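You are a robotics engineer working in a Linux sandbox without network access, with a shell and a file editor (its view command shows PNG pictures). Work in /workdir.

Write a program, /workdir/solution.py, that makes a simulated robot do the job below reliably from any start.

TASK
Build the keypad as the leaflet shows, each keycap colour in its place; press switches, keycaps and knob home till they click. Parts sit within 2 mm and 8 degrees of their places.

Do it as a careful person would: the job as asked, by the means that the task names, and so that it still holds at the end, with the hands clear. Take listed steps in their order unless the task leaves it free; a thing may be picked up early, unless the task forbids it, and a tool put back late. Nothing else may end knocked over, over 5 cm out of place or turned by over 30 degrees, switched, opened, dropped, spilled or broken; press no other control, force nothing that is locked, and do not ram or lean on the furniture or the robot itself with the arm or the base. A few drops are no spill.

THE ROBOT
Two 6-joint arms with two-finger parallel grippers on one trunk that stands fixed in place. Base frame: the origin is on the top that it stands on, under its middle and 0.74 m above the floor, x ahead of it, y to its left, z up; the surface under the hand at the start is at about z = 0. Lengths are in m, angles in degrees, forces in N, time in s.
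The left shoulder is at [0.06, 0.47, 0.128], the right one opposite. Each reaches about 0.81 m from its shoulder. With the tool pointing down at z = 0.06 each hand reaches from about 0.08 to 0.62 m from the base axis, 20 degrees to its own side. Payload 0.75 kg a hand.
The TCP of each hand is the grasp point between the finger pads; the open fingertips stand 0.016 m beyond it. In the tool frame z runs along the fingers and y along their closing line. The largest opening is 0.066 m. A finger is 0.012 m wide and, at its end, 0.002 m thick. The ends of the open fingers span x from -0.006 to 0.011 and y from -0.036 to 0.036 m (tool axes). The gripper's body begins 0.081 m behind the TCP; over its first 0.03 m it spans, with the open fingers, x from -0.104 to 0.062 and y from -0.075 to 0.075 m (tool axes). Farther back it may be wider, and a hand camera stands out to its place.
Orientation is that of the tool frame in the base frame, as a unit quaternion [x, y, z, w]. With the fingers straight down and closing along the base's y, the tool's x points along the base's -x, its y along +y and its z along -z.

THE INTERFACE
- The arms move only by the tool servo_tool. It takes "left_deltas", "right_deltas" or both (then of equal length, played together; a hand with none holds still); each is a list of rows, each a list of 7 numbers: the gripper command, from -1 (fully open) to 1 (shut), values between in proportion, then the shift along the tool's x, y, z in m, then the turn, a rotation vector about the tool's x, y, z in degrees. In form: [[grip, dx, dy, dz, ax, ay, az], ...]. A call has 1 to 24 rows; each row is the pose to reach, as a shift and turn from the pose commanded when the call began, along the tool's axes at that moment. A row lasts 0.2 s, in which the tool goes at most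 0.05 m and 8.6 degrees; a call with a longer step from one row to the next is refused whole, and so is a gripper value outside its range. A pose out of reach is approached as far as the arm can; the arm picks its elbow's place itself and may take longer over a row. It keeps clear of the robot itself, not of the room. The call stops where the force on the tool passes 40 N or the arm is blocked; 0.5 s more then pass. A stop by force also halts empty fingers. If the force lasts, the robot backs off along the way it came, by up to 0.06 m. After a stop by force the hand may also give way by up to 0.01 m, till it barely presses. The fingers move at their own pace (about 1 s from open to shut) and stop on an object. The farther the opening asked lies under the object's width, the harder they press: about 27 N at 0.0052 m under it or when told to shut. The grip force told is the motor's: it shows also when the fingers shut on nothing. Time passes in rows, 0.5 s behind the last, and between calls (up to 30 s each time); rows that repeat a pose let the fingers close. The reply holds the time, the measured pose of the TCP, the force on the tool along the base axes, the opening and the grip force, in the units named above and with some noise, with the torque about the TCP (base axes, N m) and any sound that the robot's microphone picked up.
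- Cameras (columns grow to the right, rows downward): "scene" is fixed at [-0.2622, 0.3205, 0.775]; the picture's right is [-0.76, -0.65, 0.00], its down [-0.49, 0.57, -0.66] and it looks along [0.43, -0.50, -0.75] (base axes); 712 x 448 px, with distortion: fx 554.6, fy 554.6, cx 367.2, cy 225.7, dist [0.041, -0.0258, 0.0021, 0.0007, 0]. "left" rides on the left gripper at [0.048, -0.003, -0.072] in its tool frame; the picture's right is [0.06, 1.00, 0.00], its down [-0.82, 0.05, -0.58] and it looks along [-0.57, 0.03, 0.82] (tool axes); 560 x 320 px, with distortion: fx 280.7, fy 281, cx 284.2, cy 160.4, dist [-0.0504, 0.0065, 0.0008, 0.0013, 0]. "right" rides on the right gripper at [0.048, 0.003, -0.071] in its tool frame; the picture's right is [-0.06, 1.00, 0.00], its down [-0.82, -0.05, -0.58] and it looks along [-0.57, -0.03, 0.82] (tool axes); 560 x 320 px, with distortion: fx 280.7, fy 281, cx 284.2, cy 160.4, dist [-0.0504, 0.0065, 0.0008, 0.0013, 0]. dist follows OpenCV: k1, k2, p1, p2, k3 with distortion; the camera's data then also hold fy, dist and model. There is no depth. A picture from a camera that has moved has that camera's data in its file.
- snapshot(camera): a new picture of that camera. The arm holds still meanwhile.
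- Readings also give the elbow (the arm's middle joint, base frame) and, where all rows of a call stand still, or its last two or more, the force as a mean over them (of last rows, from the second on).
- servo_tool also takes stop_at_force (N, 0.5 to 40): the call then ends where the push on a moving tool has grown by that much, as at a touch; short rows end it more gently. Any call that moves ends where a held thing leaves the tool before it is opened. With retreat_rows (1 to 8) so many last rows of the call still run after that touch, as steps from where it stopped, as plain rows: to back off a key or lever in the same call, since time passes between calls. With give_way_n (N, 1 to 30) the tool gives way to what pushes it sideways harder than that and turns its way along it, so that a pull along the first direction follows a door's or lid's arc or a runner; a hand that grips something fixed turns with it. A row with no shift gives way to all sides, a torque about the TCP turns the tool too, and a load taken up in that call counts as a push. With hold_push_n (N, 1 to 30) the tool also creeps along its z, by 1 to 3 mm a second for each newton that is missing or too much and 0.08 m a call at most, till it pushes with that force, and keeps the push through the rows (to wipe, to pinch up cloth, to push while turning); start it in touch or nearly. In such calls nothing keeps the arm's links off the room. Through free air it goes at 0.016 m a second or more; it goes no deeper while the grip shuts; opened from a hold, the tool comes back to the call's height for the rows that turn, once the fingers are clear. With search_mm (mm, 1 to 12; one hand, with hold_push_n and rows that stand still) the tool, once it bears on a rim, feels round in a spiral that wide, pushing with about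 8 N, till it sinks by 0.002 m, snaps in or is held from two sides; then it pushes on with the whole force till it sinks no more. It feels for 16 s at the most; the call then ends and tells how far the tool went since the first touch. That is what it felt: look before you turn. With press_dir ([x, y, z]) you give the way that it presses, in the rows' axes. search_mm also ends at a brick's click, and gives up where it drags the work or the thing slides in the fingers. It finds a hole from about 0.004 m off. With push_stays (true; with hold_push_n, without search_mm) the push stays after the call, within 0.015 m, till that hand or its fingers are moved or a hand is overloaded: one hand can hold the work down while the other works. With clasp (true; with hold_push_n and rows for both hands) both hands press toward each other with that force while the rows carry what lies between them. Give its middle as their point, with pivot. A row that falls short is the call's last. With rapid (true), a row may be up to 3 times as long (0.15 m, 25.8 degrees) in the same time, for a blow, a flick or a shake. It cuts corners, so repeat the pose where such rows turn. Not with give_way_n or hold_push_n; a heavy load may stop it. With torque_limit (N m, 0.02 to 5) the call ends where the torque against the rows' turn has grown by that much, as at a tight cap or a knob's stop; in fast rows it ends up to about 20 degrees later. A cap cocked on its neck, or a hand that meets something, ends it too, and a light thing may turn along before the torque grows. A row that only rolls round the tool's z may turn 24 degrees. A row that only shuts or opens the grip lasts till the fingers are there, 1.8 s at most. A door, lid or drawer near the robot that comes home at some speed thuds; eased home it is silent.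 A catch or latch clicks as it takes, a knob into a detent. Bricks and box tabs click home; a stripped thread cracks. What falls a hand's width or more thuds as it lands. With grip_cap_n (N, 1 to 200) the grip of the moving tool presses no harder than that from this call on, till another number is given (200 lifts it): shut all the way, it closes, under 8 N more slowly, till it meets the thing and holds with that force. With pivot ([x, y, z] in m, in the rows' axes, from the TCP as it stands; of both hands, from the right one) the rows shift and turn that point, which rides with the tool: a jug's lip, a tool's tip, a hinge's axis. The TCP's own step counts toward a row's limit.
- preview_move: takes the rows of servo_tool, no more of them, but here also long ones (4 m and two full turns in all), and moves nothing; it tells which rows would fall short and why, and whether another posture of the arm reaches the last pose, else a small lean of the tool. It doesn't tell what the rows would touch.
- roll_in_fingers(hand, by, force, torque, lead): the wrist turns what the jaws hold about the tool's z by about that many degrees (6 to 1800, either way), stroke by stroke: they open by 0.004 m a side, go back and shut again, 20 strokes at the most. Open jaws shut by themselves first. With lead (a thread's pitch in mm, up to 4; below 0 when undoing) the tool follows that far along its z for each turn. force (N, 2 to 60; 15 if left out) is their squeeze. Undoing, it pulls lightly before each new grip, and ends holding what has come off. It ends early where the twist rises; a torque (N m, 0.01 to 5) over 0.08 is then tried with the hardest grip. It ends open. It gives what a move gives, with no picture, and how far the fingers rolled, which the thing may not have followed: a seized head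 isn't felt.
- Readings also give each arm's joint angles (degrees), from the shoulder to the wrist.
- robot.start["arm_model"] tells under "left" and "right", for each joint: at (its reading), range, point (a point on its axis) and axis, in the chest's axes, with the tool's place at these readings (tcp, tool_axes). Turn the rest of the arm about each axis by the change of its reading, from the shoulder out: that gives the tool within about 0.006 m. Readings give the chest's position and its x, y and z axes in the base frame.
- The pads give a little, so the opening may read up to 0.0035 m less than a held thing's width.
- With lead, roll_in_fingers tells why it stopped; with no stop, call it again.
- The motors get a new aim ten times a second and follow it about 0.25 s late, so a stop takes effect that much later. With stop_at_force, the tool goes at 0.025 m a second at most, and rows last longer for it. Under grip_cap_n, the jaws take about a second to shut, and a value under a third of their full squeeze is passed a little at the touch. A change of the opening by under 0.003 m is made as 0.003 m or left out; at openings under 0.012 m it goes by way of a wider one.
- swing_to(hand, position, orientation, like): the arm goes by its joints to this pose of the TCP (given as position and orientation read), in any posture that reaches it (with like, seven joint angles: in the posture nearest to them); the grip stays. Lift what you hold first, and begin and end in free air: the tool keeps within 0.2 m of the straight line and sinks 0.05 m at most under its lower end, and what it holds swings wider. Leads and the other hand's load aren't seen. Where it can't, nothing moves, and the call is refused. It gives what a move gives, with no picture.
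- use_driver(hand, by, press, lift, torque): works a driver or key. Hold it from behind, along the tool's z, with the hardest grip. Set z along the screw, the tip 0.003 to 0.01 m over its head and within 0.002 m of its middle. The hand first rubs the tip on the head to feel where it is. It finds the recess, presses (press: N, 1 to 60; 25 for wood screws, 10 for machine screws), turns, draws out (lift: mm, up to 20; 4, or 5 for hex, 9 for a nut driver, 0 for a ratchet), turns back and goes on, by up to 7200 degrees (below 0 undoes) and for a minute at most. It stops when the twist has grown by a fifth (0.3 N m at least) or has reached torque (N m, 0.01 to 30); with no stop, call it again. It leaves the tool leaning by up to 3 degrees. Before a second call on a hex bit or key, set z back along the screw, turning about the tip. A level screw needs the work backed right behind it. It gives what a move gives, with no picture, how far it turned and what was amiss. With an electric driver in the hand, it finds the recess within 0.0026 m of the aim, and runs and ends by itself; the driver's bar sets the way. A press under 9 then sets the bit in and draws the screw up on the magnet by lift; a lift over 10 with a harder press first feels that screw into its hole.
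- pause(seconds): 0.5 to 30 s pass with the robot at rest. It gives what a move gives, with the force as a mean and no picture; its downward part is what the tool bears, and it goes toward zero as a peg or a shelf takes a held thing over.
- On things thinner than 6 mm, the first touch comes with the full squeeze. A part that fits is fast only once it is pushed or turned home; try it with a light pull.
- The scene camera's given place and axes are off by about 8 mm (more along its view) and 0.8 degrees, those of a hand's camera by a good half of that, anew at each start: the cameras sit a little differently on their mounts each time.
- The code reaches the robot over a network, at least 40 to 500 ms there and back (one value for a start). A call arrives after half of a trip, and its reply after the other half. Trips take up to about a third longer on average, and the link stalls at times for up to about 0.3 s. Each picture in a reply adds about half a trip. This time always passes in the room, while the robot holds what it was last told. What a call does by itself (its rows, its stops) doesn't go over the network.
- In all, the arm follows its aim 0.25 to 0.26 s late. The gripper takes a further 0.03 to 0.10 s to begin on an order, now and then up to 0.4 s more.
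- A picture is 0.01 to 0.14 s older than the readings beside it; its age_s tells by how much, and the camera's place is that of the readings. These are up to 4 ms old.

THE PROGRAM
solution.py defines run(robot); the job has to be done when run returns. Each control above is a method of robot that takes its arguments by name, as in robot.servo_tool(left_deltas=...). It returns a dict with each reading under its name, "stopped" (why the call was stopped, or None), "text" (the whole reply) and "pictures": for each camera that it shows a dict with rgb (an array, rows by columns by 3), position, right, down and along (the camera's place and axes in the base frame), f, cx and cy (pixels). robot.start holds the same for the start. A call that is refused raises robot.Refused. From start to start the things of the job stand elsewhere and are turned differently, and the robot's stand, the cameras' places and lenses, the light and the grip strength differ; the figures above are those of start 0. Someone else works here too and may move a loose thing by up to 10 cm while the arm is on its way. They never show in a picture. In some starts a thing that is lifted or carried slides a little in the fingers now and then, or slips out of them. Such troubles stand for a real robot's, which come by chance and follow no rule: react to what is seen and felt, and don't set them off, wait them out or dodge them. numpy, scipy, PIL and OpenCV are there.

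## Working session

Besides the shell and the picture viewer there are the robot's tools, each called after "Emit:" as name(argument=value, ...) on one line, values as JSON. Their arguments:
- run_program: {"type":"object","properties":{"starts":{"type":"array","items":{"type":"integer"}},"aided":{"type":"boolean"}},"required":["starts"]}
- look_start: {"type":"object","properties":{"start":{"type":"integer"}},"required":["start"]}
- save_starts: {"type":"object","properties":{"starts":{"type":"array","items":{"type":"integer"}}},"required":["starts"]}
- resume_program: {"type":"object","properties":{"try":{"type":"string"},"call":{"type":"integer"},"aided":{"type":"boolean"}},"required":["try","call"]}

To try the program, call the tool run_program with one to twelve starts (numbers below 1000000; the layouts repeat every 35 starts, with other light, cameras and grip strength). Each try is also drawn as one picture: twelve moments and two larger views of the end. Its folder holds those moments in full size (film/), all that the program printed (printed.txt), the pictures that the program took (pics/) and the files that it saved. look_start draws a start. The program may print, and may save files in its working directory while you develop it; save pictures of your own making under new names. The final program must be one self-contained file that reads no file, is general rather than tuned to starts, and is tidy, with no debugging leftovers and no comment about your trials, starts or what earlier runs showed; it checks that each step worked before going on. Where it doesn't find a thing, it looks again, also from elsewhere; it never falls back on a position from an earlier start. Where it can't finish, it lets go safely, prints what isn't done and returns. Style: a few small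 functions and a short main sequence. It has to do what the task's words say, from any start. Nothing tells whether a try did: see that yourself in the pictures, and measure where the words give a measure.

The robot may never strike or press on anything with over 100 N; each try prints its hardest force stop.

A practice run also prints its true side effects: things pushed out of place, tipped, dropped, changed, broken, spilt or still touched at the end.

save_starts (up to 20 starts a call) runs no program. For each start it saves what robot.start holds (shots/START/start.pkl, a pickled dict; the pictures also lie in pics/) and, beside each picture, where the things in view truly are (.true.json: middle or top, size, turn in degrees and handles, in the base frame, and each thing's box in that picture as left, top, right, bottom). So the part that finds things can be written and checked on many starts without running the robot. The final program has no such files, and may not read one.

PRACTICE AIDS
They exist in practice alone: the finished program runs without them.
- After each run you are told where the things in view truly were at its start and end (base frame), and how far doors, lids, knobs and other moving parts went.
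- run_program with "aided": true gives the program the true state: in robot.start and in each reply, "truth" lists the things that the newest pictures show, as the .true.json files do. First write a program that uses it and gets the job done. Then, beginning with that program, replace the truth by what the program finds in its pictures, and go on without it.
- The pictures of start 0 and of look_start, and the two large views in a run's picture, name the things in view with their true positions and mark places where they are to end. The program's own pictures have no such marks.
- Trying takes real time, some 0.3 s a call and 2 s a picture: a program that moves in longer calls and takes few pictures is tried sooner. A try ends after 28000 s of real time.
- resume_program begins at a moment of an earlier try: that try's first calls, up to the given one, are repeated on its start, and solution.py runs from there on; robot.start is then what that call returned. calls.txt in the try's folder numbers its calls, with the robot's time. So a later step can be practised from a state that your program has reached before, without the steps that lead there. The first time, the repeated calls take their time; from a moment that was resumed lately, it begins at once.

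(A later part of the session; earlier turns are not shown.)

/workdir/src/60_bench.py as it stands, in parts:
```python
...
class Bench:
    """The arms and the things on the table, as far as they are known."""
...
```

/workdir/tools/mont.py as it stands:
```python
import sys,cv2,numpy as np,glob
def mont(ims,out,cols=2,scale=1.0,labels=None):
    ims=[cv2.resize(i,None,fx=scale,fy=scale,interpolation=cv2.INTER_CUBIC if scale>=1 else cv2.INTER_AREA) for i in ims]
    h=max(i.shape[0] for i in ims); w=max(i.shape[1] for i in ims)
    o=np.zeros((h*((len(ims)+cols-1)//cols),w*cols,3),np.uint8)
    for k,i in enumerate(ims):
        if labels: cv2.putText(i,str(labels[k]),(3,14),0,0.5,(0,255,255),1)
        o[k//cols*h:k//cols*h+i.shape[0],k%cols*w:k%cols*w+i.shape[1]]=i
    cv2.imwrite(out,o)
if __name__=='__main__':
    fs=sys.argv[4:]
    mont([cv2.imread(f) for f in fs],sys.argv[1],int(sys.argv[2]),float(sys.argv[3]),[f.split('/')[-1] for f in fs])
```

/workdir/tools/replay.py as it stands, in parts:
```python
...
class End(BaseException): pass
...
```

```bash
cd /workdir; cat src/57_fallen* src/60_bench*
```

```text
# ---------------------------------------------------------------- finding a part that has fallen

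# Paints as tones: red and blue less green, over the sum of all three, and the log of that sum over the picture's median.
PAINTS = {"red": (0.33, -0.02, -0.55), "yellow": (0.11, -0.26, -0.1), "green": (-0.18, -0.18, -0.5), "blue": (-0.08, 0.18, -0.35),
          "purple": (0.11, 0.18, -0.4), "white": (0.01, -0.02, 0.15), "black": (0.0, -0.01, -1.3), "brass": (0.1, -0.18, 0.0)}


def paints_of(name):
    """The paints of a part, in the order of its shape's solids."""
    return [PAINTS[paint] for paint in {"switch": ["black", "white", "red"], "knob": ["brass"]}.get(name, name.split()[:1])]


def tones(image, level):
    red, green, blue = np.moveaxis(np.float32(image), 2, 0)
    total = red + green + blue + 20
    return np.dstack([(red - green) / total, (blue - green) / total, np.log(total / level)])


def likeness(shot, paints, span):
    """For each paint, from -1 to 1: how much likelier a pixel shows it than something much wider than span pixels."""
    cell, clear = np.array([0.012, 0.012, 0.15]), shot.clear > 0
    level = np.median(shot.image.sum(axis=2)[clear]) + 20
    own = tones(cv2.GaussianBlur(shot.image, (0, 0), 0.6), level)
    broad = tones(cv2.medianBlur(np.uint8(shot.image), int(span) * 2 + 1), level)
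    shares = gaussian_filter(np.histogramdd((broad[clear] / cell + 32).clip(0, 63), [np.arange(65)] * 3)[0], 1) / clear.sum()
    usual = np.log(shares[tuple((own / cell + 32).clip(0, 63).astype(int).transpose(2, 0, 1))] / cell.prod() + 1)
    maps = []
    for paint in paints:
        scatter = np.r_[0.025 + 0.15 * np.abs(paint[:2]), 0.45]
        maps.append(-0.5 * np.sum(((own - paint) / scatter) ** 2, axis=2) - np.log(15.7 * scatter.prod()) - usual)
    return np.float32(np.dstack(maps).clip(-2, 2) * clear[..., None] / 2)


def silhouettes(shot, shape, view, corner, size):
    """A square of the picture, with a layer for each solid of a shape and one for a ring around them."""
    layers = np.zeros((size, size), np.uint8)
    solids = [apply(view, solid * MM) for solid in shape.solids]
    for number in np.argsort([-np.linalg.norm(solid.mean(axis=0)) for solid in solids]).tolist():
        cv2.fillConvexPoly(layers, cv2.convexHull(np.int32((shot.project(solids[number]) - corner) * 16)), number + 1, shift=4)
    layers[(layers == 0) & (cv2.dilate(layers, np.ones((size // 5 | 1,) * 2)) > 0)] = len(solids) + 1
    return np.float32(layers[..., None] == np.arange(len(solids) + 1) + 1)


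def ground_under(points, case):
    """The height of the table or, over the case, of its plate."""
    return PLATE * MM * np.all(np.abs(apply(inverse(case), points)[..., :2]) < (0.066, 0.039), axis=-1)


class Stances:
    """The ways in which a part can come to rest, and how well they match the paints and edges in pictures."""

    def __init__(self, name, case):
        self.kind, self.case = kind_of(name), case
        self.shape, self.middle = shape_of(name), np.array([0, 0, self.kind.body / 2])
        self.paints = paints_of(name)
        self.angles = DEG * np.array([(yaw, lean) for lean in self.kind.leans for yaw in range(0, 360 if lean % 180 else 90, 10)])
        self.rotations = np.array([about_z(yaw) @ about_y(lean) for yaw, lean in self.angles])

    def blobs(self, shot):
        """The points at which a picture shows patches of the part's paints, the clearest first."""
        span = self.kind.width * MM * shot.focal[0] / shot.camera()[2, 3]
        patches = sum(np.sqrt((cv2.GaussianBlur(layer, (0, 0), span / 3) - cv2.GaussianBlur(layer, (0, 0), span)).clip(0))
                      for layer in np.moveaxis(likeness(shot, self.paints, span).clip(0), 2, 0))
        peaks = (patches > 0.25) & (patches == cv2.dilate(patches, np.ones((int(span),) * 2)))
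        for v, u in sorted(np.argwhere(peaks), key=lambda peak: -patches[tuple(peak)]):
            point = shot.points_at((u, v), ground_under(shot.points_at((u, v), (PLATE + 7) * MM), self.case) + 7 * MM)[0]
            if np.linalg.norm(point - shot.camera()[:3, 3]) < 0.3:
                yield point

    def match(self, shot, point, reach=9):
        """For each stance, with its middle within so many mm of a point: the best score, and the middle's pixel."""
        back = inverse(shot.camera())
        centre, scale = shot.project(apply(back, point)), MM * shot.focal[0] / max(apply(back, point)[2], 0.08)
        span, reach = self.kind.width * scale, int(reach * scale)
        size, corner = int(2.2 * span), np.round(centre - int(1.1 * span))
        gains = likeness(shot, self.paints, span)
        window = cv2.warpAffine(np.dstack([gains, -gains.max(axis=2).clip(0)]), np.c_[np.eye(2), reach - corner], (size + 2 * reach,) * 2)
        repeats, found = np.where(np.hypot(*self.shape.points[:, :2].T) < 6 * MM, 3, 1), []
        for rotation in self.rotations:
            view = back @ pose(point, rotation) @ pose(-self.middle * MM)
            pixels, normals, seen = shot.trace(self.shape, view)
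            counted = np.repeat(np.arange(len(seen)), seen * repeats)
            edges = shifted_scores(shot.maps(), pixels[counted], normals[counted], -reach, (2 * reach + 1,) * 2) / (seen.sum() + 10)
            scores = 4 * edges + cv2.matchTemplate(window, silhouettes(shot, self.shape, view, corner, size), cv2.TM_CCORR) / span ** 2
            found.append((scores.max(), *centre - reach + np.unravel_index(scores.argmax(), scores.shape)[::-1]))
        return np.array(found)

    def best(self, shots, point):
        """The stance and place that several pictures agree on best: score, the level pose under the middle, and lean."""
        heights = -(self.rotations[:, 2] @ (np.vstack(self.shape.solids) - self.middle).T).min(axis=1) * MM
        grounds, likenesses, sightings, choices = np.arange(0, 34, 3) * MM, [], [], []
        for shot in shots:
            match = self.match(shot, point, 12)
            likenesses.append(match[:, 0])
            sightings.append([shot.points_at(match[:, 1:], ground + heights) for ground in grounds])
        for ground, points in zip(grounds, np.swapaxes(sightings, 0, 1)):
            middles = points.mean(axis=0)
            scatter = np.linalg.norm(points - middles, axis=2).mean(axis=0) / MM
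            propped = (ground - ground_under(middles, self.case)) / MM
            scores = np.mean(likenesses, axis=0) - 0.3 * (scatter - 1).clip(0) - np.maximum(0.03 * propped, -0.1 * propped)
            yaw, lean = self.angles[scores.argmax()]
            choices.append((scores.max(), flat(*middles[scores.argmax(), :2], yaw, ground), lean))
        return max(choices, key=lambda choice: choice[0])


# ---------------------------------------------------------------- the bench

SPOTS = [(0.40, -0.45), (0.40, -0.25), (0.40, -0.05), (0.40, 0.15), (0.25, 0.15), (0.25, -0.05), (0.25, -0.25),
         (0.25, -0.45), (0.20, -0.53), (0.05, -0.35), (0.10, -0.25), (0.10, -0.05), (0.10, 0.15)]
LOOKOUT = 0.25


class Lost(Exception):
    """A thing is not where it was known to be."""

    def __init__(self, thing):
        super().__init__()
        self.thing = thing


class Stuck(Exception):
    """The job can't be taken further."""


class Part(Thing):
    TAKEN, CREPT, SLID = np.array([[1, 0.4, 1, 0.3, 0.5, 1], [0.15, 0.05, 0.15, 0, 0.15, 0.1],
                                   [3, 0.5, 3, 0.5, 10, 5]]) * np.repeat([MM, DEG], 3)

    def __init__(self, estimate, name, place, trust):
        super().__init__(estimate, shape_of(name))
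        self.name, self.kind, self.trust, self.hold_known = name, kind_of(name), trust, False
        self.size, self.slimmest = half_size(self.kind), (self.kind.width - 6) * MM
        self.put(place, spread(5, 0.2, 0.1, 4))

    def recognised(self, shot):
        """Finds the part more exactly in a close picture; tells whether it is there and what it was taken for."""
        fit = self.observe(shot, 0.45, tries=30)
        note("confirm", fit and fit.support, fit and fit.twist[:3] / MM, fit and part_name(shot, fit.view, self.kind))
        return fit is not None and looks_like(shot, fit, self.name)

    def feels_right(self, width, skew):
        """Whether fingers that have shut gently on the part can stand this far apart."""
        return opening(self.kind, -3.5) < width < opening(self.kind, 1, skew)

    def check_hold(self, shot):
        """Finds how the part lies in the fingers: as before, or else where it has slid to."""
        self.estimate.blur(self.index, self.CREPT)
        before = self.place()
        fit = self.observe(shot, tries=2)
        if not fit:
            self.put(before, self.SLID, self.holder)
            fit = self.observe(shot, tries=60)
            note("SLID", fit and fit.support, inverse(before) @ self.place())
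            if not fit:
                self.put(before, self.TAKEN, self.holder)
        self.hold_known = fit is not None
        note("hold", fit and fit.support, inverse(self.origin) @ self.place(), self.holder.width * 1000)


class Fallen(Part):
    """A part that does not stand on the table as it should. Its frame is level, and lies under its middle."""

    SLACK = np.diag(spread(0.7, 0.7, 5, 3) ** 2)

    def __init__(self, estimate, name, place, lean):
        super().__init__(estimate, name, place, trust=np.inf)
        self.upright, self.slimmest = self.shape, 5 * MM
        self.put(place, spread(2, 1, 0.1, 4))
        self.lay(about_y(lean))

    def lay(self, stance):
        placing = pose(rotation=stance) @ pose((0, 0, -self.kind.body / 2))
        self.stance, self.middle = stance, -apply(placing, np.vstack(self.upright.solids))[:, 2].min()
        placing = raised(placing, self.middle)
        self.shape = Shape(apply(placing, self.upright.edges), [apply(placing, solid) for solid in self.upright.solids])
        self.size = np.abs(np.vstack(self.shape.solids)).max(axis=0) * MM
        self.kind = self.kind._replace(grip=max(3, self.middle - 3.5), turns=4)

    def tip(self, turn, angle):
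        """The fingers have taken it at that turn; from now on it counts as level once they have tipped it by an angle."""
        middle = self.place() @ pose((0, 0, self.middle * MM), about_y(-angle))
        self.lay(about_y(angle) @ about_z(-turn) @ self.stance)
        self.put(middle @ pose((0, 0, -self.middle * MM)), self.TAKEN, self.holder)

    def recognised(self, shot):
        fit = self.observe(shot, 0.55)
        note("confirm fallen", fit and fit.support, fit and fit.twist[:3] / MM)
        return True

    def feels_right(self, width, skew):
        return width > self.slimmest

    def check_hold(self, shot):
        """It is carried without a look."""


class Bench:
    """The arms and the things on the table, as far as they are known."""

    def __init__(self, robot):
        self.estimate, self.room, self.ear = Estimate(), Room(), Ear()
        self.arms = [Arm(robot, side, self.estimate, self.ear) for side in ("right", "left")]
        self.case, self.case_known = Thing(self.estimate, case_shape(), 45), False
        self.parts, self.seated, self.doubted, self.dismissed = [], [], [], []
        self.arm, self.calibrated = self.arms[0], set()

    def boxes(self, but=None, case=None):
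        """The room taken by the case, its shaft and the parts, as places and half sizes; the case may be thought elsewhere."""
        case = self.case.place() if case is None else case
        found = [(case, np.array([66, 39, PLATE]) * MM), (case @ in_case(SHAFT, 0), np.array([3, 3, 32]) * MM)]
        found += [(case @ in_case(xy, part.kind.home), part.size) for part, xy in self.seated if part is not but]
        return found + [(part.place(), part.size) for part in self.parts if part is not but and not part.holder]

    def held(self):
        return next((part for part in self.parts if part.holder), None)

    def forget(self, thing):
        if thing is self.case:
            self.case_known = False
        else:
            self.parts.remove(thing)
            (self.dismissed if isinstance(thing, Fallen) else self.doubted).append(thing.place())

    def open_steps(self):
        return [step for step in STEPS if step not in [(part.name, xy) for part, xy in self.seated]]

    def wanted(self, name):
        return sum(step == name for step, _ in self.open_steps())

    def candidates(self, name):
        """The part in the hand, or else the likeliest parts of that name, as many as are still to go in."""
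        named = sorted((part for part in self.parts if part.name == name), key=lambda part: -part.trust)
        return [self.held()] if self.held() else named[:self.wanted(name)]

    def set_seated(self, seated):
        self.seated = seated
        self.case.shape = case_shape([(part.shape, (*xy, part.kind.home)) for part, xy in seated])

    # the arms

    def park(self, arm):
        self.room.travel(arm, pointing_down((0.33, 0.44 * arm.outward, 0.2), 0.0), height=0.12)

    def can_see(self, arm, xy):
        return self.room.vantage(arm, np.r_[xy, 0.01], 0.17) is not None

    def use(self, arm):
        """Makes an arm the working one. At its first use it is calibrated, on the case or else on a part that it can see."""
        if arm is not self.arm:
            self.park(self.arm)
            self.arm = arm
        if not arm.mount_readings:
            arm.calibrate_mount()
        if self.case_known and arm not in self.calibrated:
            things = [self.case, *sorted(self.parts, key=lambda part: distance_between(part.place(), pose(arm.shoulder)))]
            for thing in [thing for thing in things if self.can_see(arm, thing.place()[:2, 3])][:3]:
                if self.study(thing, 0.2, 5):
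                    break

    def turn_to(self, xy):
        """With empty hands, changes arms if only the other one can see a place."""
        if not self.held():
            self.use(next((arm for arm in (self.arm, *self.arms) if self.can_see(arm, xy)), self.arm))
            self.arm.set_opening(OPENING)

    # looking

    def look(self):
        """A picture in which the part in the hand, if any, is checked and then covered."""
        shot, part = self.arm.look(), self.held()
        if part:
            if self.arm.width < part.slimmest:
                raise Lost(part)
            part.check_hold(shot)
            shot.cover_solid(part.expected_in(shot)[0], np.vstack(part.shape.solids) * MM)
        return shot

    def look_from_above(self, xy, distance, slant=0.0, yaw=None):
        tool = self.room.vantage(self.arm, np.r_[xy, 0.01], distance, slant, yaw)
        if tool is not None:
            with suppress(Blocked):
                self.room.travel(self.arm, tool)
        return self.look()

    def look_again(self, *view):
        """Likewise in a search; the case, if it shows, corrects the camera's place."""
        shot = self.look_from_above(*view)
        self.cover_leaflets(shot)
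        if self.case_known:
            self.case.observe(shot, 0.7)
        return shot

    def study(self, thing, distance, views):
        """Looks at a thing from several sides, which calibrates the arm; tells whether it was there.

        As a wrong first match would spoil all others, each picture has a chance to come first.
        """
        shots = [self.look_from_above(thing.place()[:2, 3], distance, 24 * DEG, heading(self.arm.tool()) + np.pi + 1.3 * (view > 0))
                 for view in range(views)]
        estimate = self.estimate
        outcomes = [(views / 2, estimate.mean, estimate.covariance)]
        for first in range(views):
            seen, estimate.mean, estimate.covariance = 0, *map(np.copy, outcomes[0][1:])
            for shot in shots[first:] + shots[:first]:
                self.arm.drift(0.6)
                fit = thing.observe(shot, 0.6, tries=40)
                note("study", fit and fit.support, fit and fit.matched, self.estimate.mean[self.arm.index[:9]] / DEG)
                seen += fit is not None
            outcomes.append((seen, estimate.mean, estimate.covariance))
            if seen == views:
                break
        seen, estimate.mean, estimate.covariance = max(outcomes, key=lambda outcome: outcome[0])
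        if seen > views / 2:
            self.calibrated.add(self.arm)
        return seen > views / 2

    def look_at_case(self, shot=None):
        """Follows the case, which a touch may have nudged."""
        shot = shot or self.look()
        for nudge, fewest in ((0.3, 25), (4, 40)):
            self.estimate.blur(self.case.index, spread(nudge, 0, 0, 0.6 * nudge))
            fit = self.case.observe(shot, 0.55, fewest=fewest)
            if fit:
                note("case", fit.support, fit.matched, fit.twist[:3] / MM)
                return shot
        raise Lost(self.case)

    def cover_leaflets(self, shot):
        for foot, half_width in self.room.leaflets:
            if half_width < 0.3:
                board = np.array([(z * np.tan(LEAFLET_LEAN), y, z) for z in (0, LEAFLET_HEIGHT) for y in (-half_width, half_width)])
                shot.cover_solid(inverse(shot.camera()) @ foot, board, 1)

    def spot_case(self, shots, views):
        """Takes the likeliest case in these pictures, if a closer look bears it out."""
        for matched, place in sorted((find_case(shot, self.case.shape) for shot in shots), key=lambda found: -found[0])[:3]:
            note("spot case", matched, place)
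            if matched > 120 and not self.case_known:
                self.turn_to(place[:2, 3])
                self.case.put(place, spread(25, 0.2, 0.05, 5))
                self.case_known = self.study(self.case, 0.17, views)

    def spot_parts(self, shots):
        """Adds the parts that these pictures show and that are not known yet."""
        sightings, keypad = [], np.r_[rectangle(134, 80, 0), rectangle(134, 80, PLATE), rectangle(114, 60, 37)] * MM
        for shot in map(copy, shots):
            shot.cover_solid(inverse(shot.camera()) @ self.case.place(), keypad, 1)
            sightings += find_parts(shot)
        trusts = [sum(support - 0.5 for other, at, support in sightings if other == name and distance_between(at, place) < 0.012)
                  - 0.1 * sum(distance_between(at, place) < 0.018 for at in self.doubted) for name, place, _ in sightings]
        for trust, (name, place, _) in sorted(zip(trusts, sightings), key=lambda item: -item[0] - item[1][2]):
            if trust > 0.18 and all(part.holder or distance_between(part.place(), place) > 0.018 for part in self.parts):
                self.parts.append(Part(self.estimate, name, place, trust))
                note("found", name, trust, place[:2, 3] * 1000)

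    def examine(self, name, point):
        """Looks at a point from three sides: how surely such a part lies there, its place and its lean."""
        self.turn_to(point[:2])
        yaws = heading(self.arm.tool()) + np.array([3, 5, 1]) * np.pi / 3
        score, place, lean = Stances(name, self.case.place()).best((self.look_again(point[:2], 0.15, 24 * DEG, yaw) for yaw in yaws), point)
        note("stance", name, score, place, lean / DEG)
        return score, place, lean

    def spot_fallen(self, shot, name, lost_at):
        """Adds a part of that name, however it lies, if closer looks bear out what a picture suggests.

        Near the place where it was lost less proof will do, and still less at a second chance.
        """
        def near(point, others, reach):
            return sum(np.linalg.norm(point[:2] - other[:2, 3]) < reach for other in others)

        stances = Stances(name, self.case.place())
        known = [part.place() for part in self.parts]
        known += [self.case.place() @ in_case(xy, 0) for part, xy in self.seated if part.kind is not SWITCH or name == "switch"]
        points = [point for point in stances.blobs(shot)
                  if self.room.on_open_table(point) and not near(point, known, 0.011) and near(point, self.dismissed, 0.011) < 2]
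        hints = sorted(((stances.match(shot, point)[:, 0].max(), point) for point in points[:8]), key=lambda hint: -hint[0])
        note("hints", [(round(hint, 2), point * 1000) for hint, point in hints[:4]])
        for point in [point for hint, point in hints[:2] if hint > 0.9]:
            score, place, lean = self.examine(name, point)
            benefit = 0.4 * (1 + near(point, self.dismissed, 0.011)) * (np.linalg.norm(point[:2] - lost_at) < 0.12)
            if score + benefit > stances.kind.sure and not near(place[:2, 3], known, 0.009 if lean else 0.017):
                self.parts.append(Fallen(self.estimate, name, place, lean))
                return
            self.dismissed += [pose(point)] * (1 + (score < 0.4))

    def spot_in_socket(self, name, xy):
        """The part of that name that has dropped into a socket, straight or askew; None if there is none."""
        def socket():
            return self.case.place() @ in_case(xy, kind_of(name).entered)

        self.parts = [part for part in self.parts if distance_between(part.place(), socket()) > 0.012]
        self.turn_to(socket()[:2, 3])
        for turn in (0, 2):
            shot = self.look_at_case(self.look_from_above(socket()[:2, 3], 0.15, 24 * DEG, heading(self.arm.tool()) + turn))
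            straight = fit_at(shot, shape_of(name), socket(), spread(0.3, 2, 1.5, 2))
            askew = fit_at(shot, shape_of(name), socket(), spread(2, 3, 15, 15), tries=60)
            note("SOCKET", *[(round(fit.support, 2), fit.matched, part_name(shot, fit.view, kind_of(name)), fit.twist / np.repeat([MM, DEG], 3)) for fit in (straight, askew)])
            if self.ear.clicks > 0 or looks_like(shot, straight, name) and straight.support > askew.support - 0.07:
                return Part(self.estimate, name, socket(), np.inf)
            if looks_like(shot, askew, name):
                _, place, lean = self.examine(name, apply(shot.camera() @ askew.view, (0, 0, kind_of(name).body / 2 * MM)))
                return Fallen(self.estimate, name, place, lean)
        return None

    def survey(self):
        """Looks over the whole bench: for the case, which calibrates the arm, then for the leaflet and the parts."""
        self.park(self.arms[1])
        self.use(self.arm)
        shots = [self.look_from_above(spot, LOOKOUT) for spot in SPOTS]
        self.spot_case(shots, 4)
        self.search_case()
        for shot in shots:
            self.case.observe(shot, 0.7)
        foot = find_leaflet(shots)
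        if foot is not None:
            self.room.leaflets[0] = (foot, LEAFLET_WIDTH / 2 + 0.004)
        for shot in shots:
            self.cover_leaflets(shot)
        self.room.wall = find_wall(shots) or self.room.wall
        self.spot_parts(shots)

    def look_around(self, near):
        """Pictures as long as they are asked for: first near a place, then everywhere and from other sides."""
        spots = sorted(SPOTS, key=lambda spot: np.linalg.norm(spot - near))
        views = [(near, 0.2, 0.0, None), (near, 0.19, 24 * DEG, 2.5), (near, 0.19, 24 * DEG, -1.0)]
        views += [(spot, LOOKOUT, 0.0, None) for spot in spots]
        for shift, yaw in (((0.04, 0.07), 2.5), ((-0.03, -0.05), -1.0)):
            views += [(np.add(spot, shift), 0.19, 24 * DEG, yaw) for spot in spots]
        for view in views:
            self.turn_to(view[0])
            yield self.look_again(*view)

    def search_case(self):
        shots = self.look_around(self.case.place()[:2, 3])
        while not self.case_known:
            shot = next(shots, None)
            if shot is None:
                raise Stuck("the keypad case was not found")
            self.spot_case([shot], 3)

    def search_parts(self, name, count, near):
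        """Looks until so many parts of that name are known, standing or fallen, or until it has looked everywhere."""
        shots = self.look_around(near)
        while len(self.candidates(name)) < count and (shot := next(shots, None)):
            self.spot_parts([shot])
            if len(self.candidates(name)) < self.wanted(name):
                self.spot_fallen(shot, name, near)
        if not self.candidates(name):
            raise Stuck("the " + name + " was not found")
```

```bash
cd /workdir; cat src/70_job*
```

```text
# ---------------------------------------------------------------- planning

# A grip is an arm and its tool's pose in the frame of the part.
Grip = namedtuple("Grip", "arm tool")
Choice = namedtuple("Choice", "cost turn skew play")
Plan = namedtuple("Plan", "part grip take rest seat")
ROOMY, SNUG = 11, 5.5
AWKWARD = 1.5
TILTS = np.array([0, -8, 8, -15, 15, -22, 22, -29, 29, -35, 36, 43]) * DEG
SKEWS = np.array([-34, -25, -13, 13, 25, 34]) * DEG
RESTS = sorted(((x, y) for x in np.arange(0.19, 0.4, 0.04) for y in np.arange(-0.3, 0.11, 0.04)),
               key=lambda xy: np.hypot(xy[0] - 0.28, xy[1] + 0.12))


def grasp(kind, tilt):
    return tips_at((0, 0, (kind.grip + max(0, 5.5 * abs(np.sin(tilt)) - 1.5)) * MM), 0.0, tilt)


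def tilt_of(tool):
    return np.arctan2(tool[0, 2], -tool[2, 2])


class Planner:
    def __init__(self, bench):
        self.bench, self.room = bench, bench.room
        self.failures = []

    def choose(self, grip, kind, place, but=None, skews=(0.0,), play=ROOMY, force=0):
        """The easiest turn about the vertical for holding a part at a place; a skew takes it across its corners."""
        boxes, tilt = [box for box in self.bench.boxes(but) if distance_between(box[0], place) < 0.22], tilt_of(grip.tool)

        def pose_for(turn, skew):
            return grip.arm, place @ flat(0, 0, turn + skew) @ grip.tool, opening(kind, play, skew)

        choices = sorted(Choice(self.room.strain(*pose_for(turn, skew), boxes) + 2 * tilt ** 2 + max(0, tilt) + 3 * skew ** 2, turn, skew, play)
                         for turn in np.arange(kind.turns) * 2 * np.pi / kind.turns for skew in skews)
        possible = (choice for choice in choices[:5] if choice.cost < np.inf and self.room.allows(*pose_for(choice.turn, choice.skew), force))
        return next(possible, Choice(np.inf, 0.0, 0.0, play))

    def choose_seat(self, grip, kind, xy):
        """Likewise for a socket; where nothing else will do, the fingers go into the gap between two seated parts."""
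        place = self.bench.case.place() @ in_case(xy, min(kind.home + 3, kind.entered))
        extra = 1.5 * sum(arm is grip.arm and abs(tilt_of(tool) - tilt_of(grip.tool)) < 5 * DEG for arm, tool in self.failures)
        choice = self.choose(grip, kind, place, play=SNUG, force=20)
        if choice.cost == np.inf:
            choice, extra = self.choose(grip, kind, place, play=1.5, force=20), extra + 2
        return choice._replace(cost=choice.cost + extra)

    def plan_press(self, kind, xy):
        """The grip and turn with which an empty hand comes down on a socket most easily."""
        grips = [Grip(arm, grasp(kind, tilt)) for arm in self.bench.arms for tilt in TILTS]
        seat, grip = min(((self.choose_seat(grip, kind, xy), grip) for grip in grips),
                         key=lambda way: way[0].cost + (way[1].arm is not self.bench.arm))
        if seat.cost == np.inf:
            raise Stuck("a socket is out of reach")
        return grip, seat.turn

    def takes(self, parts, grips, skews):
        """Ways to get one of these parts into a hand, by their grips: cost, part and choice."""
        ways = [[(self.choose(grip, part.kind, part.place(), part, skews), part) for part in parts] for grip in grips]
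        return [min(((choice.cost + 0.3 / part.trust + 0.4 * (grip.arm is not self.bench.arm), part, choice) for choice, part in way),
                    key=lambda take: take[0]) for grip, way in zip(grips, ways)]

    def rests(self, kind):
        """Free places on the table."""
        for x, y in RESTS:
            if all(np.max(np.abs(apply(inverse(place), (x, y, 0))) - size) > 0.028 for place, size in self.bench.boxes()):
                yield from (flat(x, y, yaw * DEG) for yaw in (0, 45)[:1 + (kind is not KNOB)])

    def rest_for(self, part):
        """The first free place on which the held part can be put down: flat if the hand's slant allows, else on an edge."""
        grip = Grip(part.holder, inverse(part.place()))
        for lean, rest in product(np.array([0, 12, 24, 36]) * DEG, self.rests(part.kind)):
            rest = raised(rest, part.size[0] * np.sin(lean)) @ pose(rotation=about_y(lean))
            if self.choose(grip, part.kind, rest).cost < np.inf:
                return rest
        raise Stuck("there is no room for the " + part.name)

    def worst_seat(self, case, limit=np.inf):
        """The strain at the most awkward socket that is left, with the case at this place; it stops counting at a limit."""
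        boxes, worst = self.bench.boxes(case=case)[:2 + len(self.bench.seated)], 0
        for name, xy in self.bench.open_steps():
            kind = kind_of(name)
            worst = max(worst, min(
                self.room.strain(arm, case @ in_case(xy, kind.entered, turn) @ grasp(kind, tilt), opening(kind, SNUG), boxes) + tilt ** 2
                for arm, tilt, turn in product(self.bench.arms, TILTS, np.arange(kind.turns) * 2 * np.pi / kind.turns)))
            boxes.append((case @ in_case(xy, kind.home), half_size(kind)))
            if worst > limit:
                break
        return worst

    def free_way(self, places):
        """Whether the case can slide through these places without nearing a loose part, the mast or an arm's base."""
        things = [(part.place()[:3, 3], 0.025) for part in self.bench.parts] + [(arm.shoulder, 0.1) for arm in self.bench.arms]
        for point, berth in [*things, (np.zeros(3), 0.06)]:
            gaps = [np.linalg.norm((np.abs(apply(inverse(place), point)[:2]) - (0.066, 0.039)).clip(0)) for place in places]
            if min(gaps) < min(berth, gaps[0] - MM):
                return False
        return True

    def plan_slide(self):
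        """How to slide the case a little, so that all sockets can be reached: the part to hold it by and its socket, the grip, the way."""
        start, ways = self.bench.case.place(), []
        for step, turn in product([np.zeros(3), *circle(80, 0, corners=16) * MM], np.array([0, -12, 12, -24, 24]) * DEG):
            way = [pose(share * step) @ start @ flat(0, 0, share * turn) for share in np.linspace(0, 1, 5)]
            if self.free_way(way):
                ways.append((self.worst_seat(way[-1], AWKWARD), way))
        for _, way in sorted((way for way in ways if way[0] < AWKWARD), key=lambda way: way[0]):
            for (part, xy), arm, tilt, turn in product(self.bench.seated, self.bench.arms, TILTS, np.arange(4) * np.pi / 2):
                tool, width = in_case(xy, part.kind.home + 1.5, turn) @ grasp(part.kind, tilt), opening(part.kind, SNUG)
                if all(self.room.strain(arm, case @ tool, width, self.bench.boxes(part, case)) < AWKWARD
                       and self.room.allows(arm, case @ tool, width, 0) for case in way):
                    note("SLIDE", part.name, arm.side, tilt / DEG, _, start, way[-1])
                    return part, xy, Grip(arm, tool), way
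        return None

    def plan_rescue(self, part):
        """How to take a fallen part so that it can be tipped nearest to upright: grip, choice and the angle to tip it by."""
        shifts = np.array([(0, 0, 0), (0, 0, 2.5), (-3, 0, 0), (3, 0, 0), (0, 0, 5), (-3, 0, 3), (3, 0, 3)]) * MM
        for skews, count, play in (((0.0,), 2, ROOMY), ((0.0, *SKEWS), 4, ROOMY), ((0.0, *SKEWS), 7, 3)):
            ways = []
            for arm, tilt, turn, shift in product(self.bench.arms, TILTS, np.arange(4) * np.pi / 2, shifts[:count]):
                grip = Grip(arm, pose(shift) @ grasp(part.kind, tilt))
                choice = self.choose(grip, part.kind._replace(turns=1), part.place() @ flat(0, 0, turn), part, skews, play)
                leans = np.array([np.arccos(about_y(tilt - end)[2] @ about_z(-turn) @ part.stance[:, 2] * 0.9999) for end in TILTS])
                costs = choice.cost + 8 * (leans - 15 * DEG).clip(0) + TILTS ** 2 + 200 * np.linalg.norm(shift) + (arm is not self.bench.arm)
                ways.append((costs.min(), grip, choice._replace(turn=turn), tilt - TILTS[costs.argmin()]))
            cost, grip, choice, angle = min(ways, key=lambda way: way[0])
            if cost < np.inf:
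                note("RESCUE", part.name, grip.arm.side, tilt_of(grip.tool) / DEG, cost, choice, angle / DEG)
                return grip, choice, angle
        raise Lost(part)

    def plan(self, parts, xy, straight=True):
        """Which part to take and how, and where to rest it for another grip if it can't go straight in."""
        kind, held = parts[0].kind, self.bench.held()
        grips = [Grip(arm, grasp(kind, tilt)) for arm in self.bench.arms for tilt in TILTS]
        if held:
            takes = [(np.inf, None, None)] * len(grips) + [(0.0, held, None)]
            grips.append(Grip(held.holder, inverse(held.place())))
        else:
            takes = self.takes(parts, grips, (0.0,))
            if min(take[0] for take in takes) == np.inf and kind is not KNOB:
                takes, straight = self.takes(parts, grips, SKEWS), False
        taking = np.array([take[0] for take in takes])
        if taking.min() == np.inf:
            raise Lost(parts[0])
        seats = [self.choose_seat(grip, kind, xy) for grip in grips]
        seating = np.array([seat.cost for seat in seats])
        costs, best_rest, least = taking + (seating if straight else np.inf), None, taking.min() + seating.min()
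        for rest in self.rests(kind):
            if costs.min() <= least + 2.5:
                break
            resting = np.array([self.choose(grip, kind, rest).cost for grip in grips])
            by_rest = taking + resting + (resting + seating)[:2 * len(TILTS)].min() + 1.5
            least += 0.1
            if by_rest.min() < costs.min():
                costs, best_rest = by_rest, rest
        if costs.min() == np.inf and held:
            return Plan(held, grips[-1], None, self.rest_for(held), None)
        if costs.min() == np.inf:
            raise Stuck("the place of the " + parts[0].name + " is out of reach")
        grip, (_, part, choice) = grips[costs.argmin()], takes[costs.argmin()]
        note("PLAN", part.name, grip.arm.side, tilt_of(grip.tool) / DEG, costs.min(), best_rest, choice and choice.skew / DEG)
        return Plan(part, grip, choice, best_rest, seats[costs.argmin()])


# ---------------------------------------------------------------- the job

HOVER = 47 * MM
MISHAPS = (Blocked, Slipped, Lost, Stuck)


class Job:
    def __init__(self, robot):
        self.bench = Bench(robot)
        self.room, self.case, self.ear, self.planner = self.bench.room, self.bench.case, self.bench.ear, Planner(self.bench)
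        self.last_seen, self.known, self.step_in_doubt, self.slides_left = np.array([0.25, -0.15]), 1, None, 2

    def clicked(self):
        """Whether the part of this step has been heard to go home."""
        return self.ear.clicks > 0

    def line_up(self, arm, goal, within, weights=(1, 1, 0)):
        """Comes down to goal(0) until the fingertips land that near to it; gives how much too high they are."""
        lead = np.zeros(3)
        for attempt in range(6):
            if not (arm.move(pose(lead) @ goal(5.5 * MM), 0.004) and arm.move(pose(lead) @ goal(0), 0.0015)):
                raise Blocked()
            miss = apply(arm.tool(), TIPS) - apply(goal(0), TIPS)
            note("line", miss / MM)
            if np.linalg.norm(miss * weights) < within * (1 + 0.15 * attempt):
                break
            lead -= 0.2 * miss * weights
        return miss[2]

    def pick(self, part, grip, choice):
        bench, arm, width = self.bench, grip.arm, opening(part.kind, choice.play, choice.skew)

        def goal(height):
            return raised(part.place() @ flat(0, 0, choice.turn + choice.skew) @ grip.tool, height + 0.6 * MM)

        self.last_seen = part.place()[:2, 3]
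        bench.use(arm)
        arm.set_opening(width + 0.008)
        self.room.travel(arm, lifted(goal(0), 0.05))
        if part.recognised(bench.look()):
            arm.set_opening(width)
            arm.move(goal(0.02))
        elif part.recognised(bench.look_from_above(part.place()[:2, 3], 0.15, 24 * DEG, heading(arm.tool()) + 2)):
            arm.set_opening(width)
            self.room.travel(arm, goal(0.02))
        else:
            raise Lost(part)
        part.recognised(bench.look())
        self.line_up(arm, goal, 1.5 * MM, (1, 1, 1))
        arm.shut(GENTLE)
        note("grasp", inverse(goal(-0.6 * MM)) @ arm.tool(), arm.width * 1000)
        if not part.feels_right(arm.width, choice.skew):
            arm.open_to(width)
            raise Lost(part)
        self.take_up(part, grip, choice.skew)
        arm.move(raised(arm.tool(), 0.02))
        self.bench.look()

    def take_up(self, part, grip, skew=0.0):
        """From now on the part rides with the fingers, which have shut on it and turned it square to themselves."""
        hold = inverse(grip.tool)
        hold[[0, 2], 3] = (inverse(grip.arm.tool()) @ part.place())[[0, 2], 3]
        part.put(hold @ flat(0, 0, -skew / 2), part.TAKEN + spread(2, 0, 0, 17) * abs(skew) / SKEWS[-1], grip.arm)

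    def let_go(self, part, place, play):
        arm = part.holder
        arm.relax()
        arm.open_to(opening(part.kind, play))
        part.put(place, spread(2, 0.2, 0.1, 4))
        self.last_seen = place[:2, 3]
        arm.move(raised(arm.tool(), 0.028))

    def put_down(self, part, rest):
        arm = part.holder
        place = rest @ flat(0, 0, self.planner.choose(Grip(arm, inverse(part.place())), part.kind, rest).turn)
        self.room.travel(arm, raised(place @ inverse(part.place()), 0.03))
        self.bench.look()
        arm.move(raised(place @ inverse(part.place()), 0.006))
        arm.lower((arm.tool() @ part.place() - rest)[2, 3])
        note("rest", arm.tool() @ part.place(), arm.force)
        self.let_go(part, levelled(arm.tool() @ part.place()), ROOMY)

    def insert(self, part, socket):
        """Sets the held part into its socket and presses it as far as the grip allows; tells whether it went in."""
        arm, kind, aim = part.holder, part.kind, np.zeros(2)

        def goal(height):
            return socket(kind.mouth + 2.5) @ pose((*aim, height)) @ inverse(part.place())

        def foot():
            """In mm, how far off the middle and how high the part's foot is, and whether it is seen to stand upright."""
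            self.bench.look_at_case()
            place = inverse(socket(0)) @ arm.tool() @ part.place()
            return place[:2, 3] / MM, place[2, 3] / MM, part.hold_known and place[2, 2] > np.cos(7 * DEG)

        self.room.travel(arm, goal(HOVER - (kind.mouth + 2.5) * MM))
        foot()
        arm.squeeze = FIRM
        for _ in range(5):
            tips_touch_first = apply(inverse(part.place()), FINGER_POINTS)[:, 2].min() < (PLATE - kind.entered) * MM
            if tips_touch_first or self.room.margin(arm, goal(0), arm.width, berth=0) < -0.004:
                note("ABORT", tips_touch_first)
                break
            arm.move(goal(5.5 * MM), 0.006)
            foot()
            arm.lower(self.line_up(arm, goal, kind.within * MM) + (kind.mouth + 2.5 - kind.entered) * MM)
            if self.clicked():
                return True
            miss, depth, upright = foot()
            note("down", np.r_[miss, depth], arm.force, self.ear.clicks, upright)
            entered = upright and depth < kind.entered and np.hypot(*miss) < 2.5
            if entered or upright and np.hypot(*miss) < kind.within + 0.3:
                arm.press((depth - kind.home) * MM)
                note("pressed", self.ear.clicks)
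                if self.clicked():
                    return True
                miss, depth, upright = foot()
                note("after", np.r_[miss, depth], upright)
            if entered or upright and (depth < kind.entered + 0.2 or kind is CAP and np.hypot(*miss) < 0.6):
                return True
            arm.relax()
            aim = 0.5 * aim - 0.35 * np.clip(miss, -1, 1) * MM
        arm.move(lifted(arm.tool(), CRUISE))
        return False

    def tap(self, part, grip, socket):
        """Presses a part with the tips of the shut fingers."""
        arm, tilt = grip.arm, tilt_of(grip.tool)

        def goal(height):
            above = socket(part.kind.home + part.kind.top + 3.5) @ tips_at((0, 0, height), 0.0, tilt)
            return above @ pose((-np.sign(tilt + 0.1) * 2.5 * MM, 0, 0))

        self.bench.look_at_case()
        arm.open_to(0)
        arm.lower(self.line_up(arm, goal, 1 * MM) + 2.5 * MM)
        if not self.clicked():
            arm.press(way=0.01)
        note("tapped", self.ear.clicks, inverse(goal(-2.5 * MM)) @ arm.tool())
        arm.relax()
        arm.move(raised(arm.tool(), 0.02))
        arm.open_to(opening(part.kind, SNUG))

    def comes_away(self, part, grip, socket):
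        """Tries a part with a light pull: the fingers slide off one that is fast, and lift one that is not."""
        arm = grip.arm
        part.put(socket(part.kind.home + 0.5), spread(1, 1.5, 2, 3))
        if not part.observe(self.bench.look_at_case(), 0.55):
            raise Lost(part)
        self.line_up(arm, lambda height: raised(socket(part.kind.home + 1) @ grip.tool, height), 1.2 * MM, (1, 1, 1))
        arm.shut(LIGHT)
        gripped = arm.width
        self.take_up(part, grip)
        try:
            lifted_freely = arm.move(raised(arm.tool(), 0.02), 0.002)
        except Slipped:
            lifted_freely = False
        note("pulled", gripped * 1000, arm.width * 1000, lifted_freely)
        if gripped < (part.kind.width - 4) * MM:
            raise Lost(part)
        return lifted_freely and arm.width > gripped - 2 * MM

    def socket(self, xy, turn):
        """The pose of a part's foot at a socket, as a function of its height in mm."""
        return lambda height: self.case.place() @ in_case(xy, height, turn)

    def press_home(self, part, grip, xy, socket):
        """Sees to it that a part in its socket is fast, by its click or else by a pull. A loose one stays in the hand."""
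        note("first", self.ear.clicks)
        if not self.clicked():
            self.tap(part, grip, socket)
        if not self.clicked():
            if self.comes_away(part, grip, socket):
                return
            grip.arm.open_to(opening(part.kind, SNUG))
        self.bench.parts.remove(part)
        self.bench.set_seated([*self.bench.seated, (part, xy)])
        note("SEATED", part.name, self.ear.clicks)

    def seat(self, part, xy, turn):
        """Puts the held part in and presses it home."""
        arm, socket = part.holder, self.socket(xy, turn)
        if self.insert(part, socket):
            grip = Grip(arm, grasp(part.kind, tilt_of(inverse(socket(0)) @ arm.tool())))
            self.let_go(part, socket(part.kind.home), SNUG)
            self.press_home(part, grip, xy, socket)

    def seat_dropped(self, part, xy):
        """Presses home a part that has dropped into its socket by itself."""
        grip, turn = self.planner.plan_press(part.kind, xy)
        socket = self.socket(xy, turn)
        self.bench.use(grip.arm)
        grip.arm.set_opening(opening(part.kind, SNUG))
        self.room.travel(grip.arm, socket(part.kind.home + 28) @ grip.tool)
        self.press_home(part, grip, xy, socket)

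    def rescue(self, part):
        """Carries a fallen part to a free place and tips it toward upright; there it has to be found anew."""
        grip, choice, angle = self.planner.plan_rescue(part)
        self.pick(part, grip, choice)
        part.tip(choice.turn, angle)
        self.put_down(part, self.planner.rest_for(part))
        self.bench.parts.remove(part)

    def slide_case(self, part, xy, grip, way):
        """Holds the case by a part that has clicked home, and slides it over the table, bearing down a little.

        If that part pops loose, its step has to be done again.
        """
        bench, arm, width = self.bench, grip.arm, opening(part.kind, SNUG)

        def goal(height):
            return raised(self.case.place() @ grip.tool, height)

        bench.use(arm)
        arm.set_opening(width)
        self.room.travel(arm, goal(0.03))
        bench.look_at_case()
        arm.move(goal(0.015))
        bench.look_at_case()
        self.line_up(arm, goal, 1.2 * MM, (1, 1, 1))
        arm.shut(FIRM)
        self.slides_left, bench.case_known = self.slides_left - 1, False
        with suppress(Slipped):
            for case in way[1:]:
                arm.move(raised(case @ grip.tool, -2 * MM), 0.003)
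        note("slid", arm.tool() @ inverse(grip.tool), arm.force, arm.width)
        arm.relax()
        arm.open_to(width)
        arm.move(raised(arm.tool(), 0.028))
        if self.ear.clicks < 0:
            note("POPPED", part.name)
            bench.set_seated([seat for seat in bench.seated if seat != (part, xy)])
            self.step_in_doubt, self.last_seen = (part.name, xy), arm.tool()[:2, 3]

    def attempt(self, name, xy, straight):
        """Finds and takes a part, then seats it or rests it for another grip."""
        bench = self.bench
        bench.arm.squeeze = GENTLE
        bench.search_case()
        if not bench.held():
            if self.step_in_doubt == (name, xy) and (part := bench.spot_in_socket(name, xy)):
                bench.parts.append(part)
                return self.rescue(part) if isinstance(part, Fallen) else self.seat_dropped(part, xy)
            self.step_in_doubt = None
            if self.slides_left and bench.seated and self.planner.worst_seat(self.case.place()) > AWKWARD:
                if slide := self.planner.plan_slide():
                    return self.slide_case(*slide)
            bench.search_parts(name, self.known, self.last_seen)
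            self.known = len(bench.candidates(name))
            if bench.arm.width > 0.04:
                bench.arm.open_to(0.03)
        if isinstance(bench.candidates(name)[0], Fallen):
            return self.rescue(bench.candidates(name)[0])
        plan = self.planner.plan(bench.candidates(name), xy, straight)
        if not plan.part.holder:
            self.pick(plan.part, plan.grip, plan.take)
        if plan.rest is not None:
            return self.put_down(plan.part, plan.rest)
        self.planner.failures.append(plan.grip)
        self.step_in_doubt = (name, xy)
        return self.seat(plan.part, xy, plan.seat.turn)

    def fit_part(self, name, xy):
        """One step of the leaflet, begun anew wherever something is not as expected."""
        bench, straight, steps = self.bench, True, self.bench.open_steps()
        self.planner.failures.clear()
        bench.dismissed.clear()
        self.ear.clicks = 0
        self.known = np.clip(len(bench.candidates(name)) + (self.step_in_doubt == (name, xy)), 1, bench.wanted(name))
        for _ in range(22):
            try:
                self.attempt(name, xy, straight)
                if bench.open_steps() != steps:
                    return
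                straight = not bench.held()
            except Lost as lost:
                note("LOST", getattr(lost.thing, "name", "case"))
                bench.forget(lost.thing)
                straight = True
            except Slipped:
                note("SLIPPED", bench.held() and bench.held().name, bench.arm.tool())
                self.last_seen, straight = bench.arm.tool()[:2, 3], True
                if bench.held():
                    bench.forget(bench.held())
            except Blocked:
                note("BLOCKED")
        raise Stuck("the " + name + " would not go in")

    def withdraw(self):
        """Puts down whatever is still in the hand, and takes the hand clear of the bench."""
        part = self.bench.held()
        if part:
            with suppress(*MISHAPS):
                self.put_down(part, self.planner.rest_for(part))
        with suppress(*MISHAPS):
            self.bench.park(self.bench.arm)


def run(robot):
    job = Job(robot)
    try:
        job.bench.survey()
        while steps := job.bench.open_steps():
            job.fit_part(*steps[0])
    except (*MISHAPS, robot.Refused) as reason:
        print("Stopped:", repr(reason), "- not done:", ", ".join(name for name, _ in job.bench.open_steps()))
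    job.withdraw()
```

```bash
cd /workdir; cat tools/dev.py tools/common.py tools/build.sh tools/rp.py tools/replay.py; ls runs/041_start101; cat runs/041_start101/printed.txt | tail -20; tail -5 runs/041_start101/calls.txt
```

```text
# ================================================================ development harness
import pickle, time
np.set_printoptions(suppress=True, linewidth=200, precision=2)
class Logged:
    def __init__(s, robot):
        s._r = robot; s.start = robot.start; s.Refused = robot.Refused; s.log = [('start', {}, robot.start)]; s.truth = {}; s.now = 0; s.n = 0
    def __getattr__(s, name):
        def call(**k):
            try: r = getattr(s._r, name)(**k)
            except s.Refused as e:
                s.log.append((name, k, ('refused', str(e)))); raise
            s.n += 1; s.now = r.get('time_s', s.now)
            c = dict(r); c['pictures'] = {n: dict(p, rgb=cv2.imencode('.png', p['rgb'])[1]) for n, p in r.get('pictures', {}).items()}
            s.log.append((name, k, c)); s.last = r
            return r
        return call
    def dump(s): pickle.dump(s.log, open('log.pkl', 'wb'))
def extra(reply):
    skip = ('time_s', 'left_', 'right_', 'chest', 'left joints', 'right joints', 'hardest press', 'stops so far')
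    return ' | '.join(l for l in reply['text'].split('\n') if l and not l.startswith(skip))
def show(m): return '%s rpy %s' % ((m[:3, 3] * 1e3).round(2), Rotation.from_matrix(m[:3, :3]).as_euler('xyz', degrees=True).round(2))
def overlay(shot, items, name=None, s=2):
    im = cv2.resize(shot.image[:, :, ::-1].astype(np.uint8), None, fx=s, fy=s, interpolation=cv2.INTER_CUBIC)
    for c in cv2.findContours(cv2.resize(shot.clear, None, fx=s, fy=s, interpolation=cv2.INTER_NEAREST), cv2.RETR_LIST, cv2.CHAIN_APPROX_NONE)[0]: cv2.polylines(im, [c], True, (255, 0, 255), 1)
    for shape, view in items:
        p, n, seen = shot.trace(shape, view); seen &= shot.shows(p)
        for u in p[seen]: cv2.circle(im, tuple(np.round(((u + .5) * s - .5) * 16).astype(int).tolist()), 12, (0, 255, 0), -1, cv2.LINE_AA, 4)
    if name: cv2.imwrite(name, im)
    return im
ROBOT = None
def note(*items):
    def f(a):
        if isinstance(a, np.ndarray) and a.shape == (4, 4): return show(a)
        if isinstance(a, (float, np.floating)): return '%.2f' % a
        return str(a)
    print('%4d %6.1f' % (ROBOT.n, ROBOT.now), *map(f, items))
_run = run
def run(robot):
    global ROBOT
    ROBOT = robot = Logged(robot)
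    try: _run(robot)
    finally: robot.dump(); print('.' * 2600)
#!/bin/bash
# usage: build.sh [dev tail]
cd /workdir
if [ -z "$1" ]; then cat src/*.py > solution.py; else cat src/*.py tools/dev.py "$@" > solution.py; fi
python -c "import ast;ast.parse(open('solution.py').read())" && wc -l solution.py
# replay with hooks: python tools/rp.py RUN hookfile [solution]
import sys,os; sys.path.insert(0,'/workdir/tools')
from replay import *
L=load(sys.argv[1]); os.makedirs('/workdir/out/replay',exist_ok=True); hook=open(sys.argv[2]).read()
sol=sys.argv[3] if len(sys.argv)>3 else '/workdir/solution.py'; src=open(sol).read(); os.chdir('/workdir/out/replay')
g={'__name__':'sol','End':End}; exec(compile(src,sol,'exec'),g); exec(hook,g)
g['Logged'].dump=lambda s: None
try: g['run'](Replay(L))
except End: print('end of log')
# python tools/replay.py RUN  : feeds a logged run to solution.py
import sys,os; sys.path.insert(0,'/workdir/tools')
from lg import *
class End(BaseException): pass
class Replay:
    class Refused(Exception): pass
    def __init__(s,L,strict=False): s.L=L; s.start=L[0][2]; s.i=0
    def __getattr__(s,name):
        def call(**k):
            j=s.i+1
            if j>=len(s.L): raise End()
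            if s.L[j][0]!=name:
                if name=='servo_tool' and s.i and s.L[s.i][0]=='servo_tool': return dict(s.L[s.i][2],text='')
                while j<len(s.L) and s.L[j][0]!=name: j+=1
                if j>=len(s.L): raise End()
                if j>s.i+2: print('** replay out of step at',s.i,name)
            s.i=j; r=s.L[j][2]
            if isinstance(r,tuple): raise s.Refused(r[1])
            return dict(r,pictures={n:dict(p,rgb=rgb(p)) for n,p in r.get('pictures',{}).items()})
        return call
if __name__=='__main__':
    L=load(sys.argv[1]); os.makedirs('/workdir/out/replay',exist_ok=True); os.chdir('/workdir/out/replay')
    g={'__name__':'sol'}; exec(compile(open('/workdir/solution.py').read(),'/workdir/solution.py','exec'),g)
    try: g['run'](Replay(L))
    except End: print('end of log')
calls.txt
film
film.png
pics
printed.txt
solution.py
  52   76.0 spot case 287 [281.75 -99.87   0.  ] rpy [   0.      0.   -128.11]
  71  108.9 study 0.94 278 [ 0.03 -0.01  0.05 -1.06  1.04  0.03 -0.01 -0.   -0.  ]
  71  108.9 study 0.92 276 [ 0.05 -0.09  0.1  -1.26  1.   -0.62  0.61 -0.13 -0.07]
  71  108.9 study 0.94 269 [-0.12  0.04 -0.03 -1.14  0.96 -1.15  0.31 -0.01 -0.01]
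  71  108.9 study 1.00 271 [-0.17  0.02 -0.04 -1.13  1.   -1.26  0.61 -0.09 -0.05]
  71  108.9 spot case 246 [ 277.27 -100.99    0.  ] rpy [   0.      0.   -127.45]
  71  108.9 spot case 230 [ 272.78 -105.53    0.  ] rpy [   0.      0.   -128.36]
67 104.4 s servo_tool
68 104.6 s snapshot
69 105.1 s preview_move
70 108.9 s servo_tool
71 109.1 s snapshot
```

```bash
cd /workdir; cat > /tmp/h_mem.py <<'E'
import resource,time
def rss(): return resource.getrusage(resource.RUSAGE_SELF).ru_maxrss/1024
def wrap(name):
    f=globals()[name]
    def g(*a,**k):
        r0,t0=rss(),time.process_time(); out=f(*a,**k); print('##',name,'rss %.0f -> %.0f  t %.1f'%(r0,rss(),time.process_time()-t0)); return out
    globals()[name]=g
for n in ('find_leaflet','find_wall','find_case'): wrap(n)
_sv=Bench.survey
def sv(s):
    print('## start',rss()); _sv(s); print('## end',rss()); raise End()
Bench.survey=sv
E
python tools/rp.py 041_start100 /tmp/h_mem.py | grep '##'; free -m; cat tools/lg.py | head -30; df -h /workdir /tmp; du -sh runs
```

```text
## start 116.8671875
## find_case rss 161 -> 192  t 0.5
## find_case rss 192 -> 202  t 0.4
## find_case rss 202 -> 209  t 0.5
## find_case rss 209 -> 219  t 0.4
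## find_case rss 219 -> 230  t 0.5
## find_case rss 230 -> 237  t 0.4
## find_case rss 237 -> 252  t 0.5
## find_case rss 252 -> 255  t 0.5
## find_case rss 255 -> 264  t 0.5
## find_case rss 264 -> 273  t 0.5
## find_case rss 273 -> 282  t 0.5
## find_case rss 282 -> 291  t 0.5
## find_case rss 291 -> 300  t 0.5
## find_leaflet rss 345 -> 630  t 3.7
## find_wall rss 630 -> 630  t 0.0
## end 629.66796875
               total        used        free      shared  buff/cache   available
Mem:            3987         393        3296          13         527        3593
Swap:              0           0           0
import pickle,cv2,numpy as np,sys,glob
sys.path.insert(0,'/workdir/tools')
from mont import mont
def load(run):
    L=pickle.load(open(glob.glob(f'/workdir/runs/{run}*/log.pkl')[0] if '/' not in run else run,'rb')); return L
def rgb(p): return cv2.imdecode(p['rgb'],1) if p['rgb'].ndim<3 else p['rgb']
def numbered(L):
    out={};n=0
    for name,k,r in L[1:]:
        if isinstance(r,tuple): continue
        n+=1; out[n]=(name,k,r)
    return out
def pic(N,n): return rgb(list(N[n][2]['pictures'].values())[0])[:,:,::-1].copy()
if __name__=='__main__':
    # run cols scale crop(x0,y0,x1,y1|all) numbers...
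    N=numbered(load(sys.argv[1])); c=[0,0,800,500] if sys.argv[4]=='all' else list(map(int,sys.argv[4].split(','))); ns=[]
    for a in sys.argv[5:]:
        ns+=[n for n in range(int(a.split('-')[0]),int(a.split('-')[-1])+1) if n in N and N[n][0]=='snapshot']
    mont([pic(N,n)[c[1]:c[3],c[0]:c[2]].copy() for n in ns],'/workdir/out/m.png',int(sys.argv[2]),float(sys.argv[3]),ns)
Filesystem      Size  Used Avail Use% Mounted on
/dev/vda        252G   11G   72G  13% /
/dev/vda        252G   11G   72G  13% /
7.8G	runs
```

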